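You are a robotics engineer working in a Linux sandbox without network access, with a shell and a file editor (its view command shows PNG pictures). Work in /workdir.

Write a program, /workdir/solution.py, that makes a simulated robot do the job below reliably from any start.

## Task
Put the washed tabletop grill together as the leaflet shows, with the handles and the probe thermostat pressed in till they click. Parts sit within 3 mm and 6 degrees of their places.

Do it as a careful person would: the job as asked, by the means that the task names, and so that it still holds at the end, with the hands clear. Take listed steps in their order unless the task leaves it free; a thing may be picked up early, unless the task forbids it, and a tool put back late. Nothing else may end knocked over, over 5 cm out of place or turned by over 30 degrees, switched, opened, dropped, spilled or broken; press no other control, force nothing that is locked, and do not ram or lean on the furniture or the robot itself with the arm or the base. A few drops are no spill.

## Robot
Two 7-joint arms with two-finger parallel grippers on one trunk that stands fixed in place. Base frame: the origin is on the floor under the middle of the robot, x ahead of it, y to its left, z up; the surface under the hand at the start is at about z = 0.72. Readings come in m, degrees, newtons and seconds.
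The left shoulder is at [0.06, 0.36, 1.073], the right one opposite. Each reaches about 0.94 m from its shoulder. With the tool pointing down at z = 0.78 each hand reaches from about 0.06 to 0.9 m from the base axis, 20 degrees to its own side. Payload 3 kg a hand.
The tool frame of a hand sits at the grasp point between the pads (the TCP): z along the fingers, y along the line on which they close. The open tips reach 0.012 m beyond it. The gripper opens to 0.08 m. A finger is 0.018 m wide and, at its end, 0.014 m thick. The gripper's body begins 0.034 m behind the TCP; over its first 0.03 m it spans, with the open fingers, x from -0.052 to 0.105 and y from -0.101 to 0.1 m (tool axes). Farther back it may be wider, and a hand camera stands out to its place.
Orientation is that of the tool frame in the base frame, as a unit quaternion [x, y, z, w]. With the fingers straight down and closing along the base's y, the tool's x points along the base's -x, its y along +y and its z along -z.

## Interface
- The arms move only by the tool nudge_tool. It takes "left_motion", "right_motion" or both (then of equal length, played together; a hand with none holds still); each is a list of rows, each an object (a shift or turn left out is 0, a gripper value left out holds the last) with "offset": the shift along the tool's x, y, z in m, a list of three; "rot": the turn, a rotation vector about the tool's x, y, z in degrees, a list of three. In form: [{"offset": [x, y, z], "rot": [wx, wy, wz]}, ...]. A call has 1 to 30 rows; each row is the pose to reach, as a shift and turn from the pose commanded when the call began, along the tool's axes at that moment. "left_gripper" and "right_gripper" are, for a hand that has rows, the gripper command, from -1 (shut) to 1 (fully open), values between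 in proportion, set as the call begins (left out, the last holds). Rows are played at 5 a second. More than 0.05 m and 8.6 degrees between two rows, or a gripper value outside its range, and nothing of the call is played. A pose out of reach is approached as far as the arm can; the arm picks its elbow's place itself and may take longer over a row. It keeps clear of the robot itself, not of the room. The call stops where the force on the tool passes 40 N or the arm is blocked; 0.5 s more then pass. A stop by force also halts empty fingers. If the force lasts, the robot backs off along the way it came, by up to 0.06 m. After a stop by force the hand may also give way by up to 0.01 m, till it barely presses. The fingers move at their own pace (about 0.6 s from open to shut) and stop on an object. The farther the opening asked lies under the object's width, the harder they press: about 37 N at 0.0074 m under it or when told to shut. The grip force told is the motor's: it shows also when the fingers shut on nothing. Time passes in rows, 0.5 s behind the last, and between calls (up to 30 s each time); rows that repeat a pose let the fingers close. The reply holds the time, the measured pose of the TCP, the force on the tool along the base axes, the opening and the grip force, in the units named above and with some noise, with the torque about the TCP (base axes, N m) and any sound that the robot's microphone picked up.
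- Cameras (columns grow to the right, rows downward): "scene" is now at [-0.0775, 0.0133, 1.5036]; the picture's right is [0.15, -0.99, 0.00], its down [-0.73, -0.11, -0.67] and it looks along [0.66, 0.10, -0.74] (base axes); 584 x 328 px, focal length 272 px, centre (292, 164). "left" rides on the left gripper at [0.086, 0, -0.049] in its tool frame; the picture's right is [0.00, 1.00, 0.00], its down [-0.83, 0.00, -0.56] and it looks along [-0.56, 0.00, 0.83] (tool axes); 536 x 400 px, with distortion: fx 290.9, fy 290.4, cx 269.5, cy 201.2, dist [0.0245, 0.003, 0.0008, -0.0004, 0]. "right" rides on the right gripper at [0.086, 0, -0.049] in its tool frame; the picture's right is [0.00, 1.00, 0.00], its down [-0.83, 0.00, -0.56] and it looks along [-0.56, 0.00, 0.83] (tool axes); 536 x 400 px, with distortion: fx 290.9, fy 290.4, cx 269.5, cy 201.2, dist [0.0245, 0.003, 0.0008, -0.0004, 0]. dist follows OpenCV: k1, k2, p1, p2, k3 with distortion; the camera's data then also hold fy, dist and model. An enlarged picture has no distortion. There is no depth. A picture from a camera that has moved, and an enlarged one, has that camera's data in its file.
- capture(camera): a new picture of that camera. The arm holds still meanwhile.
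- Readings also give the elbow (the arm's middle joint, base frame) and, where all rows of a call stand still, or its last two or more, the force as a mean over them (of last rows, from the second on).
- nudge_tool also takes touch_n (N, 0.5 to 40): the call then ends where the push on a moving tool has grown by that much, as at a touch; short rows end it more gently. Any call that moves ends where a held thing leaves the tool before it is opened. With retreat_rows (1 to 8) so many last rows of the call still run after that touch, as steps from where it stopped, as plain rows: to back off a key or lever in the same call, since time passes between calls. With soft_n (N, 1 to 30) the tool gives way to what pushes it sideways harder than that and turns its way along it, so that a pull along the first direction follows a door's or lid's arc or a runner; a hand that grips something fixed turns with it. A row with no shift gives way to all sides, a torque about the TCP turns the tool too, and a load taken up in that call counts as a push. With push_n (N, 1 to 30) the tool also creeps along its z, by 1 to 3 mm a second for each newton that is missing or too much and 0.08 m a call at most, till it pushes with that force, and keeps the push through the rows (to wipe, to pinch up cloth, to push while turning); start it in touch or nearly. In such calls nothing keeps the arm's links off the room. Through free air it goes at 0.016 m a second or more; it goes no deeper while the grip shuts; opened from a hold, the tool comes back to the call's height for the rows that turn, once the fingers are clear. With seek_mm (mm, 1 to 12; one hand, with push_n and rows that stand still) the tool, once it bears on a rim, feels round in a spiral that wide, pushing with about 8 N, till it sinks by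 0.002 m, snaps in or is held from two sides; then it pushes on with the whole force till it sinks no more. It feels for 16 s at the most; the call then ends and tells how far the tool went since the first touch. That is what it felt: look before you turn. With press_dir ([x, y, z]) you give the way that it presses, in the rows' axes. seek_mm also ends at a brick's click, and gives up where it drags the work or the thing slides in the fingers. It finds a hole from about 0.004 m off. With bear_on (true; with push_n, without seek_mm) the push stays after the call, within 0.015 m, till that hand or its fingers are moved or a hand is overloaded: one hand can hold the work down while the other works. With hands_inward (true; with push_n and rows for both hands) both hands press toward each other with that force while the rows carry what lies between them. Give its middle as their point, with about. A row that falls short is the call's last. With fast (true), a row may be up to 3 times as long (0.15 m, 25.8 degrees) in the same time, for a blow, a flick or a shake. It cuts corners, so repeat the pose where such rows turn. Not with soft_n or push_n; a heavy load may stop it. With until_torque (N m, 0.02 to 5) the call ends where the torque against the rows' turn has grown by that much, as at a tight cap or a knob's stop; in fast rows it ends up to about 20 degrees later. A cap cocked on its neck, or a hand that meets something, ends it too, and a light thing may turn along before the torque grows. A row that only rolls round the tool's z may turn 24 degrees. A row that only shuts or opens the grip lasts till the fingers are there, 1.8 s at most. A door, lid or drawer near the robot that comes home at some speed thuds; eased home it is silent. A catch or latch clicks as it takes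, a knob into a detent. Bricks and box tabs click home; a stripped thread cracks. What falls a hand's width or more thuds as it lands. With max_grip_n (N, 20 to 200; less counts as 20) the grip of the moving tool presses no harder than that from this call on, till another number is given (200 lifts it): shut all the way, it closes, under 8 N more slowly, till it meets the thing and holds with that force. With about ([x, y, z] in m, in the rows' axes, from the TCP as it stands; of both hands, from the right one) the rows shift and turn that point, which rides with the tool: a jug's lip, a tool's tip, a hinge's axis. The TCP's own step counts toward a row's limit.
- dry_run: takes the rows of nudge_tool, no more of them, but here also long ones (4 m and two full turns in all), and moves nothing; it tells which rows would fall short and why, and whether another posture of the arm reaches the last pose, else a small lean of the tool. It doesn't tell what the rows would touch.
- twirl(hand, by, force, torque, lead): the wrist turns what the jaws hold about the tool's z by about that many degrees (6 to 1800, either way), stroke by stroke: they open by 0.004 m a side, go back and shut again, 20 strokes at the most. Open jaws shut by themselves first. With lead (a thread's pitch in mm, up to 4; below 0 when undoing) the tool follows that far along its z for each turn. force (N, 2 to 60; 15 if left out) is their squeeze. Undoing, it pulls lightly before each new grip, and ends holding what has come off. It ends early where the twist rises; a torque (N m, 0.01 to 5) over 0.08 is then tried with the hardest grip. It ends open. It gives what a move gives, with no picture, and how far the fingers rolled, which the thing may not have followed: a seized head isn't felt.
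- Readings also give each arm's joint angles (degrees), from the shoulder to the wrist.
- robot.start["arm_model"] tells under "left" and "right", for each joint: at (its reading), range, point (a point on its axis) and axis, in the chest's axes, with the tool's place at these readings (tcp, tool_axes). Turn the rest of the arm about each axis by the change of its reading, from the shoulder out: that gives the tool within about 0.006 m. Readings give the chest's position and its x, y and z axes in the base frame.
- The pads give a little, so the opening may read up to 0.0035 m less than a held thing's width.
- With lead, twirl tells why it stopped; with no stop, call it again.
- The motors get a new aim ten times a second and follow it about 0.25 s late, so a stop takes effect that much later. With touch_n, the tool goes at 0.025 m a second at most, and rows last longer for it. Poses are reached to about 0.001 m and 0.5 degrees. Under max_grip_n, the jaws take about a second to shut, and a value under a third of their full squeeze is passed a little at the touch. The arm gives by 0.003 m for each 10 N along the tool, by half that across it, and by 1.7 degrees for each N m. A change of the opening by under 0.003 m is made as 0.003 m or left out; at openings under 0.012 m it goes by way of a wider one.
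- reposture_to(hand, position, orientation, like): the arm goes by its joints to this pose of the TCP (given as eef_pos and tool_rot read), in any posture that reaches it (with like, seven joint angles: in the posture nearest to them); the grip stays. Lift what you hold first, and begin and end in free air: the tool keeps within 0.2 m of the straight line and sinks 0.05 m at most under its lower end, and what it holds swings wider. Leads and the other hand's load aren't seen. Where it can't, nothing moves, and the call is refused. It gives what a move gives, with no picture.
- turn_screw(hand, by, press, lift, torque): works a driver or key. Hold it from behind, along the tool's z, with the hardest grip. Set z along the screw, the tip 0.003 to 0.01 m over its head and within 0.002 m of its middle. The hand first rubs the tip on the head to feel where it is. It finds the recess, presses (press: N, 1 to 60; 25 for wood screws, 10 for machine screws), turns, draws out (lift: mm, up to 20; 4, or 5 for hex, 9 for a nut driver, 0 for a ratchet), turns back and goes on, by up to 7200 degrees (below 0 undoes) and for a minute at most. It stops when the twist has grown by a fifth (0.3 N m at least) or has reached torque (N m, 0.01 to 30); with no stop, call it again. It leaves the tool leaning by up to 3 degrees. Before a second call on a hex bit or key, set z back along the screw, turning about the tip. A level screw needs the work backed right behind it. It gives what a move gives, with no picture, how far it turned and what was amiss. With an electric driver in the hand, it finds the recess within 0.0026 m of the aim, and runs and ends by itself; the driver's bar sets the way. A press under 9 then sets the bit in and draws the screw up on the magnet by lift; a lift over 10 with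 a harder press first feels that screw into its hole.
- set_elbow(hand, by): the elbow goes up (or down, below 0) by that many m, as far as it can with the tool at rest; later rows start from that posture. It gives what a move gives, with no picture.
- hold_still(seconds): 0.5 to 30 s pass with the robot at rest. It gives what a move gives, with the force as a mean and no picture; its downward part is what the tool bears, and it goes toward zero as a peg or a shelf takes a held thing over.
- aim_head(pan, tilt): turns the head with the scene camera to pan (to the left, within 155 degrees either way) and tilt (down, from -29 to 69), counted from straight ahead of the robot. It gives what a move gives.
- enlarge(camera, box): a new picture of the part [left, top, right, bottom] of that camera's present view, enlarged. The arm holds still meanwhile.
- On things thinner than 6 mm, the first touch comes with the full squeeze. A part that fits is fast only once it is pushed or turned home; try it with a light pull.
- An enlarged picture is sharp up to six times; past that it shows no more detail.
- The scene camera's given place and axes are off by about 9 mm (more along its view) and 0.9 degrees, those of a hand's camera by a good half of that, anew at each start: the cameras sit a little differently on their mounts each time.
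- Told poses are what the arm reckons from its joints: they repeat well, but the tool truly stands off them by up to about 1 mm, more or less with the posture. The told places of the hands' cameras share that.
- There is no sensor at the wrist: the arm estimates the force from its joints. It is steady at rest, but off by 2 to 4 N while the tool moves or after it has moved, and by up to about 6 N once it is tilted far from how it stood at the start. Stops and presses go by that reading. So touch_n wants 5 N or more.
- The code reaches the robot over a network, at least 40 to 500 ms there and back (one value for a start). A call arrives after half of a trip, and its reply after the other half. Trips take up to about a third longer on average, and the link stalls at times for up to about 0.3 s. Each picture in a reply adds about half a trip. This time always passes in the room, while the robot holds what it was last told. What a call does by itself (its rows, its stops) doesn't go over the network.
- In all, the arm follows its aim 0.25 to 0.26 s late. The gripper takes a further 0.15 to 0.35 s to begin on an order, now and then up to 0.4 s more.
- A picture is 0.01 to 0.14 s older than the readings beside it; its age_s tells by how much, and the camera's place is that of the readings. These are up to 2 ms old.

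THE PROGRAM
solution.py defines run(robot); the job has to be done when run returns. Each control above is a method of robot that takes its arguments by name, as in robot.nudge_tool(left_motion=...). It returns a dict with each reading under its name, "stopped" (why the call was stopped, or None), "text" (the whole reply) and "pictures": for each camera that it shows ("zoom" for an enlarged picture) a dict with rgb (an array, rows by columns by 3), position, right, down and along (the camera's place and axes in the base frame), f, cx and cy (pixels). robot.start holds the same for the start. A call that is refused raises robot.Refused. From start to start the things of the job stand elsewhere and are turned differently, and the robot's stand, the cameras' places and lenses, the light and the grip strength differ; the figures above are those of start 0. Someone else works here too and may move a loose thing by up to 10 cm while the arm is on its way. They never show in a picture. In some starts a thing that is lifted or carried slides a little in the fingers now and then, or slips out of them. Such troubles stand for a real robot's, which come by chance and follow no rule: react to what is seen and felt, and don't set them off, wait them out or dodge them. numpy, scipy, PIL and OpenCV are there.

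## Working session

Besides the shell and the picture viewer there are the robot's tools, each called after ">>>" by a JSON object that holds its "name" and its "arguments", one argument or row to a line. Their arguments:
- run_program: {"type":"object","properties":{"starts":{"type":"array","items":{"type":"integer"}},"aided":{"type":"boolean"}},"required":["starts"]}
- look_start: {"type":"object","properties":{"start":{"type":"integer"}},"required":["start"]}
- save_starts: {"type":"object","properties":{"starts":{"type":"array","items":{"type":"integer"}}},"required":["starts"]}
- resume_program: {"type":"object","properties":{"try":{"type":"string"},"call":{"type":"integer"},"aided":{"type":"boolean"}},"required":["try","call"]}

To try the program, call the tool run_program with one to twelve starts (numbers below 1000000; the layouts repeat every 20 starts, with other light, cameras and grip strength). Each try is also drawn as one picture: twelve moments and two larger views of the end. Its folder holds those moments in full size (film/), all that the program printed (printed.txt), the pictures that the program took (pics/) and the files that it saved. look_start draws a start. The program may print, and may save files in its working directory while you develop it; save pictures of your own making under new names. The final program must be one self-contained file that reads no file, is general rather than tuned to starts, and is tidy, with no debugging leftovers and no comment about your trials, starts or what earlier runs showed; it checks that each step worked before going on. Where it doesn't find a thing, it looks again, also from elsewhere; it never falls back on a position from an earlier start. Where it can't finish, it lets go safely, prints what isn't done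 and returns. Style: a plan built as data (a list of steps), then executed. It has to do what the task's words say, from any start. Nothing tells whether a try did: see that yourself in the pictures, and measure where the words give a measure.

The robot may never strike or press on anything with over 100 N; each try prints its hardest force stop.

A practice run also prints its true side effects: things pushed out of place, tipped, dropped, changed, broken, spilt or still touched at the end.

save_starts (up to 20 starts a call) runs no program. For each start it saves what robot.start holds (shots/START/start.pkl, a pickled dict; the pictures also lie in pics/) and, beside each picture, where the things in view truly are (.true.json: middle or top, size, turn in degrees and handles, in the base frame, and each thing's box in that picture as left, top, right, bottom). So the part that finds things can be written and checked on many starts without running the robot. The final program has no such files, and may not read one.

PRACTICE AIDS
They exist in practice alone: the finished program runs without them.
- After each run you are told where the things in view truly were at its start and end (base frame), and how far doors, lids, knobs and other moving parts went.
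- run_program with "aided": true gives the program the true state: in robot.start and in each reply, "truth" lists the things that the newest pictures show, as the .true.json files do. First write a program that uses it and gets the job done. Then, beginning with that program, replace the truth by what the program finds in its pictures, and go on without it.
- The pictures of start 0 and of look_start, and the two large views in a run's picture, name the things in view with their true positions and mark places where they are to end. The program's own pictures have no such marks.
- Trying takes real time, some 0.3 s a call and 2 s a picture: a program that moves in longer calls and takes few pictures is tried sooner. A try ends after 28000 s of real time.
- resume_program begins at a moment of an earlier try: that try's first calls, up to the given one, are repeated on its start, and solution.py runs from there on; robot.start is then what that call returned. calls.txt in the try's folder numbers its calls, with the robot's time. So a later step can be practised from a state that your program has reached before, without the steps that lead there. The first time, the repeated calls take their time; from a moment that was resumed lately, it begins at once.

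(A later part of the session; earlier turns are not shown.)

```bash
cd /workdir && wc -l src/*.py && ls runs | tail -20
```

```text
   112 src/a_head.py
   148 src/b_shape.py
   225 src/c_parts.py
   275 src/d_vision.py
   282 src/e_arm.py
   113 src/f_kinds.py
   210 src/g_bench.py
   116 src/h_planning.py
   559 src/i_job.py
    28 src/j_plan.py
  2068 total
021_start84
021_start85
021_start86
021_start87
021_start88
021_start89
021_start90
021_start91
022_start82
022_start83
022_start85
022_start86
022_start92
022_start93
022_start94
022_start95
022_start96
022_start97
022_start98
022_start99
```

```bash
cd /workdir && cat src/i_job.py
```

```text
# --------------------------------------------------------------------------------------------------- getting about

class Pilot:
    """Moves the two arms about over the table."""

    def __init__(self, robot):
        self.robot = robot
        self.arms = Arm(robot, "right"), Arm(robot, "left")
        self.bench = None

    def travel(self, arm, pose, gap=None):
        """Takes a hand up, across at a height at which it clears everything, and down to a pose."""
        if pose is not arm.home:
            self.park(but=arm)
        speed = arm.load.kind.speed if arm.load else 1.0
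        for height in min(arm.pose[2, 3], pose[2, 3]) + np.arange(0, 0.3, 0.015):
            path = arm.route(pose, height)
            if self.is_clear(arm, path, gap):
                break
        for leg in (path[:1], path[1:], [pose]):
            distance, angle = apart(arm.pose, leg[-1])
            if distance > 3 * MM or angle > 1:
                arm.move(*leg, speed=speed, gap=gap if len(leg) > 1 else None)
            if len(leg) > 1:
                arm.raise_elbow()
        if gap is not None and abs(arm.opening - gap) > 3:
            arm.set_gap(gap)

    def is_clear(self, arm, path, gap):
        if self.bench is None:
            return True
        others = self.bench.bodies(arm.load) + [(SURROUNDINGS, self.bench.table), (TOP, self.bench.table @ mm(z=35))]
        for a, b in zip(path, path[1:]):
            step = as_step(inv(a) @ b)
            for share in np.linspace(0, 1, int(np.linalg.norm(step) / 0.03) + 2):
                if room_between(arm.bodies(a @ as_pose(step * share), gap), others, 12 * MM) < 12 * MM:
                    return False
        return True

    def park(self, but=None):
        for arm in self.arms:
            if arm is not but and apart(arm.pose, arm.home)[0] > 0.03:
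                self.travel(arm, arm.home, OPEN)


# -------------------------------------------------------------------------------------------------------- looking

RIGHT_HAND_KINDS = [CUP, THERMOSTAT, ELEMENT, WARMER, HANDLE, CHUTE, INSULATOR]
AREAS = [((0.0, 0.38), 0.36, [PLATE, REFLECTOR]),           # middle, viewing distance, and the kinds likely there
         ((0.16, 0.0), 0.24, [BACK_GUARD, SIDE_GUARD]),
         ((0.0, -0.24), 0.32, RIGHT_HAND_KINDS),
         ((0.0, -0.46), 0.34, RIGHT_HAND_KINDS)]
ANGLES = [(0, 22), (75, 22), (-75, 22), (40, 35), (-40, 35), (0, 42)]       # bearings and slants to look from
CALIBRATION_ANGLES = [(0, 15), (50, 30), (-60, 34), (-120, 34), (-180, 25), (0, 45), (25, 42), (-25, 42)]


def sight_housing(view, near, radius, grid, sweep, others=()):
    """The best fit of the housing within a radius of a pose and a sweep of turns."""
    poses = search(view, HOUSING, turn(z=heading(near)), near[:3, 3], radius, grid, sweep, keep=4)
    fits = [fit(HOUSING, pose, [view], spread(2 * grid, 2 * grid, 4, 0.6, 0.6, 1), others) for pose in poses]
    return max(fits, key=lambda found: found.score, default=Fit(near))


class Scout(Pilot):
    """Finds the housing and the parts."""

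    def __init__(self, robot):
        super().__init__(robot)
        self.head = Camera(robot, "scene", np.eye(4))

    def look(self, arm, target, bearing, slant, distance, points=None):
        """A hand camera's picture of a target, or None where that viewpoint is awkward."""
        pose = arm.viewpoint(target, bearing, slant, distance)
        if arm.strain(pose) > 5 or self.bench.room(arm.bodies(pose, OPEN)) < 0.02:
            return None
        self.travel(arm, pose, OPEN)
        return arm.picture(points)

    def inspect(self, centre, distance, points=None, first=0):
        """Two views of a spot from different sides, by whichever arm can take them."""
        views = []
        for arm in sorted(self.arms, key=lambda arm: np.linalg.norm(arm.points[0] - centre)):
            for bearing, slant in ANGLES[first:] + ANGLES[:first]:
                if len(views) < 2:
                    views += filter(None, [self.look(arm, centre, -bearing * arm.side, slant, distance, points)])
        return views

    def overview(self, points=None):
        view = self.head.picture(np.eye(4), points)
        view.blockers = [body for arm in self.arms for body in (arm.limbs(), *arm.bodies(arm.pose)[:2])]
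        return view

    def find_housing(self):
        """The red housing's rough pose, from the head camera."""
        for pan, tilt in ((None, None), (0, 48), (25, 45), (-25, 45)):
            if pan is not None:
                self.head.place = View(self.robot.aim_head(pan=pan, tilt=tilt)["pictures"]["scene"]).told
            view = self.overview()
            red, green, blue = np.moveaxis(view.smooth, 2, 0)
            mask = ((red > 1.8 * green) & (red > 1.8 * blue) & (red > 40)).astype(np.uint8)
            _, _, stats, centres = cv2.connectedComponentsWithStats(cv2.dilate(mask, np.ones((3, 3))))
            for blob in np.argsort(-stats[1:, cv2.CC_STAT_AREA])[:3] + 1:
                centre = view.ground(centres[blob], TABLE_HEIGHT + 0.04)[0]
                close = self.overview(around(centre, 0.2))
                found = sight_housing(close, shift(*centre[:2], TABLE_HEIGHT), 0.07, 2.5, 90)
                if found.score > 0.5:
                    return shift(*found.pose[:2, 3], TABLE_HEIGHT) @ turn(z=heading(found.pose))
        raise Trouble("the housing is not to be seen")

    def calibrate_hand(self, arm, housing, doubt):
        """Finds how a hand's camera truly sits; returns the housing's pose as it shows then, or None on failure."""
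        centre = apply(housing, (0, 0, 0.05))
        ahead = np.degrees(np.arctan2(*(centre - arm.points[0])[1::-1]))
        for aside in (0, 20, -20):
            views, sightings, arm.camera.mount[:] = [], [], np.eye(4)
            for bearing, slant in CALIBRATION_ANGLES:
                bearing = ahead + aside + bearing * arm.side
                view = len(views) < 4 and self.look(arm, centre, bearing, slant, 0.3, around(centre, 0.17))
                for level in (0, 12, -12) if view else ():
                    found = sight_housing(view, mm(z=level) @ housing, 0.05, 1.5, 8)
                    if found.score > 0.82:
                        views.append(view)
                        sightings.append(found.pose)
                        break
            if len(views) > 1:
                pad_view = arm.picture()
                pad_view.blockers = []
                pose, factor, strays = calibrate(pad_view, HOUSING, housing, doubt, views, sightings)
                if strays < 4 * MM:
                    arm.camera.focal_scale = factor
                    return pose
        return None

    def get_bearings(self):
        """Finds the housing, and by it how the three cameras truly sit."""
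        self.park()
        sightings = [self.find_housing()]
        for _ in range(3):
            housing, doubt = sightings[-1], spread(20, 20, 3, 0.1, 0.1, 5)
            self.bench = Bench(housing)
            for arm in sorted(self.arms, key=lambda arm: np.linalg.norm(arm.points[0] - sightings[-1][:3, 3])):
                if housing is not None:
                    housing, doubt = self.calibrate_hand(arm, housing, doubt), spread(1, 1, 1, 0.1, 0.1, 0.15)
            self.park()
            sightings.append(self.find_housing())
            if housing is not None and apart(*sightings[-2:])[0] < 12 * MM:
                break
        else:
            raise Trouble("the cameras cannot be calibrated")
        self.bench = Bench(housing)
        if apart(sightings[0], sightings[-1])[0] > 12 * MM:
            self.bench.table = sightings[0] @ inv(sightings[-1]) @ housing
        view = self.overview(around(apply(housing, HOUSING.middle), 0.17))
        sightings = [sight_housing(view, mm(z=level) @ housing, 0.06, 1.5, 8) for level in range(-45, 46, 15)]
        found = fit(HOUSING, max(sightings, key=lambda found: found.score).pose, [view], spread(6, 6, 6, 1, 1, 1))
        self.head.mount[:] = inv(view.told) @ housing @ inv(found.pose) @ view.pose

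    def examine(self, kind, pose, but=None, doubt=None):
        """A closer look from two sides at a place where a part seems to be."""
        shape = kind.shape
        middle = apply(pose, shape.middle)
        views = self.inspect(middle, max(0.19, shape.size), np.vstack([apply(pose, shape.frame), around(middle, 0.05)]))
        if not views:
            return Fit(pose)
        doubt = spread(2.5, 2.5, 3, 3, 3, 3, upright_at(shape, pose)) if doubt is None else doubt
        return best_fit(shape, pose, views, doubt, 2.5, self.bench.bodies(but))

    def recognise(self, kind, views, levels=(4,), doubtful=0):
        """Adds the missing parts of a kind that show in the views; so many doubtful places get a closer look."""
        bench, tried = self.bench, []
        fits = bench.candidates(kind, views, levels) if bench.missing(kind) else []
        for found in sorted(fits, key=lambda found: -found.score):
            middle = apply(found.pose, kind.shape.middle)
            if not bench.missing(kind) or found.score < 0.45:
                break
            if any(np.linalg.norm(middle - other) < 8 * MM for other in tried):
                continue
            if not bench.plausible(kind, found.pose, views):
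                continue
            if found.score < 0.74:
                if len(tried) >= doubtful:
                    break
                tried.append(middle)
                found = bench.discount(kind, self.examine(kind, found.pose))
            if found.score > 0.68:
                bench.add(kind, found.pose)

    def survey(self, kinds):
        """Looks over the areas where parts of these kinds are likely to be."""
        seen = []
        for (x, y), distance, likely in AREAS:
            wanted = [kind for kind in likely if kind in kinds and self.bench.missing(kind)]
            if wanted:
                views = self.inspect(apply(self.bench.table, (x, y, 0.01)), distance)
                seen += [(kind, views) for kind in wanted]
                for kind in wanted:
                    self.recognise(kind, views)
        for kind, views in seen:
            self.recognise(kind, views, doubtful=2)

    def retrace(self, part):
        """Looks from four sides round the spot where a part was lost, and takes the best that fits for it."""
        bench, kind, levels = self.bench, part.kind, self.bench.levels_at(part.middle)
        spot = np.r_[part.middle[:2], bench.table[2, 3] + max(np.mean(levels), 20) * MM]
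        views = self.inspect(spot, 0.3) + self.inspect(spot, max(0.22, 0.9 * kind.shape.size), first=3)
        for other in bench.neighbours(part, 0.09) if views else []:
            found = bench.refit(other, views)
            if found.score > 0.7 and found.views > 1:
                other.pose = found.pose
        fits = [bench.refit(Part(kind, pose), views) for other, pose, _ in bench.haunts if other is kind and views]
        fits = [found for found in fits if found.views > 1 and bench.plausible(kind, found.pose, views)]
        if not any(found.score > 0.8 for found in fits):
            fits += bench.fallen(part, views, levels + [20])
            resting = [] if kind.sway else bench.candidates(kind, views[:2], levels)
            fits += [bench.polish(kind, found.pose, views) for found in resting if found.score > 0.5]
        fits = [found for found in fits if bench.plausible(kind, found.pose, views)]
        found = max(fits, key=lambda found: found.score, default=Fit(part.pose))
        if 0.42 < found.score < 0.68:
            found = max(found, bench.discount(kind, self.examine(kind, found.pose)), key=lambda found: found.score)
        if found.score > 0.68 - 0.04 * min(part.sought, 2):
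            bench.add(kind, found.pose)
        part.sought += 1

    def find(self, kind):
        """Sees to it that a loose part of the kind is known: looks where one was lost, and then ever more widely."""
        bench = self.bench
        lost = [part for part in bench.lost if part.kind is kind]
        for part in lost:
            if bench.missing(kind):
                self.retrace(part)
        if not bench.loose(kind) and not (kind.sway and lost):
            self.survey([kind])
            last = lost[0].middle if lost else bench.housing[:3, 3]
            spots = [apply(bench.table, (x, y, 0.02)) for x in (-0.11, 0.11) for y in np.arange(-0.5, 0.55, 0.2)]
            for spot in sorted(spots, key=lambda spot: np.linalg.norm(spot - last)):
                if not bench.loose(kind):
                    self.recognise(kind, self.inspect(spot, 0.27, first=1), bench.levels_at(spot), doubtful=2)
        if not bench.loose(kind):
            raise Trouble("no %s is to be found" % kind.name)

    def follow_housing(self, newest=None):
        """A view from the head; by it, the housing and what is seated in it are followed if they have moved."""
        bench = self.bench
        view = self.overview(apply(bench.housing, around((-0.02, 0, 0.06), 0.19)))
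        others = bench.bodies()[1:]
        found = fit(HOUSING, bench.housing, [view], spread(1.5, 1.5, 0.1, 0.02, 0.02, 0.5), others)
        if found.score < 0.55 and found.count > 150:
            moved = sight_housing(view, bench.housing, 0.12, 2.0, 60, others)
            found = moved if moved.score > 0.65 else found
        if found.score >= 0.55 and found.count > 150:
            for part in bench.parts:
                if part.seated or part is newest:
                    part.pose = found.pose @ inv(bench.housing) @ part.pose
            bench.housing = found.pose
        return view

    def close_view(self, arm, part, place, mend):
        """A hand camera's picture of a part at a place.

        mend is the small shift that makes the hand's told pose agree with the housing. It is improved by what shows
        of the housing, applied to the view, and returned with it.
        """
        bench, shape = self.bench, part.kind.shape
        points = np.vstack([apply(pose, shape.frame) for pose in (part.pose, bench.housing @ place.pose)])
        view = arm.picture(np.vstack([points, around(points.mean(0), 0.06)]))
        doubt = spread(0.8, 0.8, 0.6, 0.1, 0.1, 0.1, inv(bench.housing) @ arm.pose)
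        found = fit(HOUSING, inv(mend) @ bench.housing, [view], doubt, bench.bodies()[1:])
        if found.score > 0.6 and (found.count > 85 or apart(inv(mend) @ bench.housing, found.pose)[0] < 1.8 * MM):
            mend = bench.housing @ inv(found.pose)
        view.told, view.tool = mend @ view.told, mend @ view.tool
        return view, mend


# ------------------------------------------------------------------------------------------------------- handling

class Job(Scout):
    """Carries out the steps of the plan."""

    def __init__(self, robot):
        super().__init__(robot)
        self.origin = None          # the pose from which the held part was taken, and the shift that freed it
        self.placings = []          # each place at which a part has been let go

    def take(self, part, move):
        bench, arm, hold, shape = self.bench, move.arm, move.hold, part.kind.shape
        part.pose = part.pose @ move.pick_twin
        tool = part.pose @ hold.pose @ turn(x=move.slack)
        self.travel(arm, tool @ BACK_OFF, hold.opening)
        housing = bench.housing
        self.follow_housing()
        if apart(housing, bench.housing)[0] > 8 * MM:
            raise Trouble("the housing has been moved")
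        enough = 0.55 if bench.misses_at(part) else 0.72
        bench.misses.append((part.kind, part.middle, arm, hold))
        view = arm.picture(np.vstack([apply(part.pose, shape.frame), around(tool[:3, 3], 0.04)]))
        found = bench.refit(part, [view])
        if found.score < enough:
            raise Lost(part, "is not where it was")
        part.pose = found.pose
        tool = part.pose @ hold.pose @ turn(x=move.slack)
        arm.settle(tool @ mm(z=-32))
        depth = part.kind.reach_down
        touched = arm.feel(tool @ mm(z=-8), 7, 4, expected=0) or arm.feel(tool @ mm(z=depth), 5, expected=depth + 2)
        if (inv(tool) @ arm.pose)[2, 3] < -3.5 * MM:
            raise Lost(part, "is not free to be grasped")
        if touched:
            arm.move(arm.pose @ mm(z=-1), speed=0.1)
        if part.kind.sway and move.slack:
            most = np.radians(part.kind.sway)
            angle = np.clip((tool @ inv(hold.pose))[2, 1], -most, most) - part.pose[2, 1]
            arm.go(shift(*-part.pose[:3, 1] * angle * (hold.pose[2, 3] - 15 * MM)) @ arm.pose, speed=0.05)
        arm.set_gap(0)
        if not max(hold.width - 3.6, 0.7) < arm.opening < hold.width + 3 + abs(move.slack) / 4:
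            raise Lost(part, "did not come between the fingers as it should")
        bench.misses.pop()
        bench.leave(part)
        arm.load, arm.hold, arm.grip, part.seated = part, hold, inv(hold.pose), False
        self.origin = arm.pose @ arm.grip, self.way_out(part.place) if part.place else mm(z=30)
        arm.swing(arm.pose, 0, 1)
        if arm.feel(self.origin[1] @ arm.pose, 14, stride=4):
            bench.misses.append((part.kind, part.middle, arm, hold))
            arm.load = None
            raise Lost(part, "is stuck")

    def way_out(self, place):
        return shift(*self.bench.housing[:3, :3] @ place.clear * MM)

    def measure_grip(self, part, move, mend, grip, pitch=1.2):
        """Measures how a part lies in the fingers, where it is expected as grip says, to within a pitch in degrees."""
        arm, overview = move.arm, self.follow_housing()
        view, mend[:] = self.close_view(arm, part, move.place, mend)
        doubt = spread(1.2, 0.7, 1.5, 0.7, pitch, 0.5, inv(grip))
        found = best_fit(part.kind.shape, view.tool @ grip, [view, overview], doubt, (4, 2, 4, 3, 7, 3),
                         self.bench.bodies(part), view.tool @ arm.grip)
        if found.score > 0.5:
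            arm.grip = inv(view.tool) @ found.pose
        elif move.place.exact:
            raise Trouble("the %s cannot be made out in the fingers" % part.kind.name)

    def show_face(self, part, move, mend, hover):
        """Measures a guard that the cameras would see edge on, while its face is turned towards the head."""
        arm, here = move.arm, shift(*hover[:3, 3])
        towards = unit(self.head.place[:3, 3] - hover[:3, 3])
        poses = [mm(z=8) @ here @ turn(z=angle) @ inv(here) @ hover for angle in (0, 20, -20, 40, -40, 60, -60)]
        poses = [pose for pose in poses if abs((pose @ arm.grip)[:3, 1] @ towards) > 0.3 and arm.strain(pose) < 15]
        if poses:
            self.travel(arm, poses[0])
            self.measure_grip(part, move, mend, arm.grip)

    def line_up(self, part, move, mend, aside):
        """Brings the held part exactly before its place; returns the tool's pose at which it will be in there."""
        bench, arm, place = self.bench, move.arm, move.place
        target = shift(*place.pose[:3, :3] @ mm(*aside)[:3, 3]) @ move.target
        grip, pitch = (arm.grip, 0.3) if place.wall else (inv(move.hold.pose), 1.2)
        for _ in range(4):
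            self.measure_grip(part, move, mend, grip, pitch)
            goal = mm(z=place.drop) @ inv(mend) @ bench.housing @ target @ inv(arm.grip)
            before = self.way_out(place) @ goal
            distance, angle = apart(arm.pose, before)
            if arm.solve(goal) is None:
                raise Trouble("the %s has turned too far in the fingers" % part.kind.name)
            if distance > 40 * MM:
                self.travel(arm, mm(z=22) @ before)
            elif distance > 10 * MM:
                arm.move(mm(z=(arm.pose[2, 3] - before[2, 3]) / MM) @ before, speed=0.3)
            arm.settle(before)
            if distance < 4 * MM and angle < 2.5:
                break
        if place.clear[2] == 0:
            goal = self.level_with_table(arm, place, goal)
        return goal

    def level_with_table(self, arm, place, goal):
        """Sets the height at which a part goes in from the front by touching the table with it."""
        height = place.pose[2, 3] + place.drop * MM
        if arm.feel(shift(z=-height - 4 * MM) @ arm.pose, 5, expected=7):
            goal = shift(z=np.clip(arm.pose[2, 3] + height - goal[2, 3], -4 * MM, 4 * MM)) @ goal
        arm.settle(self.way_out(place) @ goal)
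        return goal

    def insert(self, arm, place, goal, seek):
        """Feels the held part into its place; returns whether it has got so far that the hand may let go."""
        inward = -unit(self.way_out(place)[:3, 3])

        def short():
            return (goal[:3, 3] - arm.pose[:3, 3]) @ inward / MM

        arm.clicked = False
        if arm.hold.hang:
            arm.feel(goal, 8, stride=2)
            goal = arm.swing(goal, 1, 0)
            arm.feel(mm(z=-5) @ goal, 5)
            return True
        arm.feel(shift(*inward * (0 if place.drop and place.clear[2] else 6 * MM)) @ goal, 8, stride=2)
        if place.clear[2] == 0 and not place.clicks and short() > 1:
            arm.feel(shift(*inward * 5 * MM) @ goal, 11)
        if seek and short() > place.guided:
            arm.seek(inward, 8)
        if short() > place.guided:
            return False
        if place.wall:
            self.lean_on_wall(arm, place)
        return not place.clicks or self.press_home(arm, inward, goal)

    def lean_on_wall(self, arm, place):
        """Leans a guard a little on one wall of its slot, in which it would otherwise tip farther to either side."""
        seat = self.bench.housing @ place.pose
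        leaning = mm(0, 1.7 * place.wall, 14.5) @ turn(x=-1.3 * place.wall) @ mm(z=-14)
        arm.go(seat @ leaning @ inv(seat) @ arm.pose, speed=0.04)

    def press_home(self, arm, inward, goal):
        """Presses the held part in, ever harder, till it clicks; without a click, a light pull tells if it is fast."""
        for force, depth in ((16, 6), (25, 8), (30, 11), (35, 16)):
            if not arm.clicked and not arm.feel(shift(*inward * depth * MM) @ goal, force):
                arm.move(shift(*inward * -2 * MM) @ arm.pose, speed=0.05)
        return arm.clicked or bool(arm.feel(shift(*inward * -8 * MM) @ arm.pose, 6))

    def put(self, part, move):
        arm, place, mend = move.arm, move.place, np.eye(4)
        self.bench.haunts.append((part.kind, self.bench.housing @ place.pose, place))
        part.place = None
        if place.clear[2] == 0:
            self.travel(arm, mm(z=95) @ self.bench.housing @ move.target @ inv(arm.grip))
            _, mend = self.close_view(arm, part, place, mend)
        for count, aside in enumerate(place.tries):
            hover = mm(z=place.drop + 22) @ self.way_out(place) @ self.bench.housing @ move.target @ inv(arm.grip)
            if place.wall:
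                self.show_face(part, move, mend, hover)
            if place.wall or not count:
                self.travel(arm, hover)
            goal = self.line_up(part, move, mend, aside or ())
            part.place = place
            if self.insert(arm, place, goal, seek=aside is None):
                self.let_go(arm)
                self.placings.append(place)
                part.pose = self.bench.housing @ place.pose @ move.place_twin
                return self.verify(arm, part, mend)
            arm.feel(self.way_out(place) @ goal, 14, stride=4)
            part.place = None
        raise Trouble("the %s does not go into its place" % part.kind.name)

    def let_go(self, arm):
        arm.load = None
        if arm.squeezes and arm.opening > 0.6:
            arm.set_gap(arm.opening + 9)
        arm.move(arm.pose @ BACK_OFF, speed=0.4)

    def verify(self, arm, part, mend):
        """Measures a part that has just been put down; returns whether it sits in its place."""
        shape, overview = part.kind.shape, self.follow_housing(part)
        view, _ = self.close_view(arm, part, part.place, mend)
        doubt = spread(*part.place.play)
        found = best_fit(shape, part.pose, [view, overview], doubt, 3, self.bench.bodies(part))
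        if found.score < 0.55 or not self.is_at(part, found.pose):
            self.park()
            self.follow_housing(part)
            first, found = found, self.examine(part.kind, part.pose, part, doubt)
            if found.score < first.score - 0.15:
                found = first
            if found.score < 0.7:
                found = max(found, self.examine(part.kind, first.pose, part), key=lambda found: found.score)
        if part.place.clicks and arm.clicked and (found.score < 0.55 or apart(found.pose, part.pose)[0] < 7 * MM):
            return True
        if found.score < 0.55:
            raise Lost(part, "has not stayed in its place")
        sits = self.is_at(part, found.pose)
        if not (sits and part.place.wall):
            part.pose = found.pose
        return sits

    def is_at(self, part, pose):
        """Whether a measured pose agrees with the one that a part has in its place."""
        shape = part.kind.shape
        outward = unit(self.way_out(part.place)[:3, 3])
        proud = (apply(pose, shape.frame) - apply(part.pose, shape.frame)) @ outward
        aside = np.linalg.norm(apply(pose, shape.middle) - part.middle)
        within = min(part.place.within + 0.5 * (self.placings.count(part.place) - 1), 4)
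        return proud.max() < 4.5 * MM and aside < within * MM and apart(pose, part.pose)[1] < 6

    def put_back(self, arm):
        """Takes the held part back to where it came from, or failing that sets it down where the hand is."""
        part, (pose, way_out) = arm.load, self.origin
        tool = pose @ arm.hold.tip() @ inv(arm.grip)
        try:
            self.travel(arm, mm(z=10) @ way_out @ tool)
            if not arm.feel(way_out @ tool, 6, stride=3) and not arm.feel(tool, 7, stride=2, expected=4):
                arm.feel(mm(z=-5) @ arm.swing(tool, 1, 0), 6)
        except Trouble:
            if arm.load:
                arm.feel(mm(z=-200) @ arm.pose, 6, stride=3)
        finally:
            self.bench.lose(part)

    def recover(self, arm):
        """Frees a hand after a trouble, and sees whether the housing has kept its place."""
        if arm.load:
            self.put_back(arm)
        self.let_go(arm)
        self.park()
        self.follow_housing()

    def choose(self, kind, seat):
        """The next move by which a part of the kind gets to a seat, and the part that is moved in it."""
        bench = self.bench
        self.find(kind)
        loose = bench.loose(kind)
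        for parts, with_stops in itertools.product((list(filter(bench.is_urgent, loose)), loose), (False, True)):
            plans = [(*plan_moves(bench, self.arms, part, seat, stops_for(bench, part) if with_stops else []), part)
                     for part in parts]
            cost, moves, part = min(plans, key=lambda plan: plan[0], default=(np.inf, [], None))
            if cost < (np.inf if with_stops else 20):
                return part, moves[0]
        for other in bench.neighbours(loose[0], 0.2)[:3] if bench.misses_at(loose[0]) else []:
            move = plan_room(bench, self.arms, loose[0], seat, other)
            if move:
                return other, move
        bench.misses.append((kind, loose[0].middle, None, None))
        raise Lost(loose[0], "cannot be brought to its place by either hand")

    def attempt(self, kind, seat):
        """One pick and place on the way to a seat; returns whether a part sits there after it."""
        arm = None
        try:
            part, move = self.choose(kind, seat)
            arm = move.arm
            self.take(part, move)
            part.seated = self.put(part, move) and move.place is seat
            return part.seated
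        except Trouble as trouble:
            if isinstance(trouble, Lost):
                self.bench.lose(trouble.part)
            if arm:
                self.recover(arm)
            raise

    def carry_out(self, kind, seat):
        """Brings a part of the kind to its seat, whatever comes between, or raises the last trouble."""
        last, told = Trouble("the %s does not sit in its place" % kind.name), []
        for _ in range(14):
            try:
                if self.attempt(kind, seat):
                    return
            except Trouble as trouble:
                last, told = trouble, told + [str(trouble)]
                if told.count(told[-1]) > (6 if isinstance(trouble, Lost) else 2):
                    break
        raise last

    def withdraw(self):
        """Sets down what a hand still holds, and takes both hands away."""
        for arm in self.arms:
            try:
                if arm.load:
                    self.recover(arm)
                self.park(but=self.arms[arm is self.arms[0]])
            except (Trouble, self.robot.Refused) as trouble:
                print("The %s hand is not clear, since %s." % (arm.name, trouble))
```

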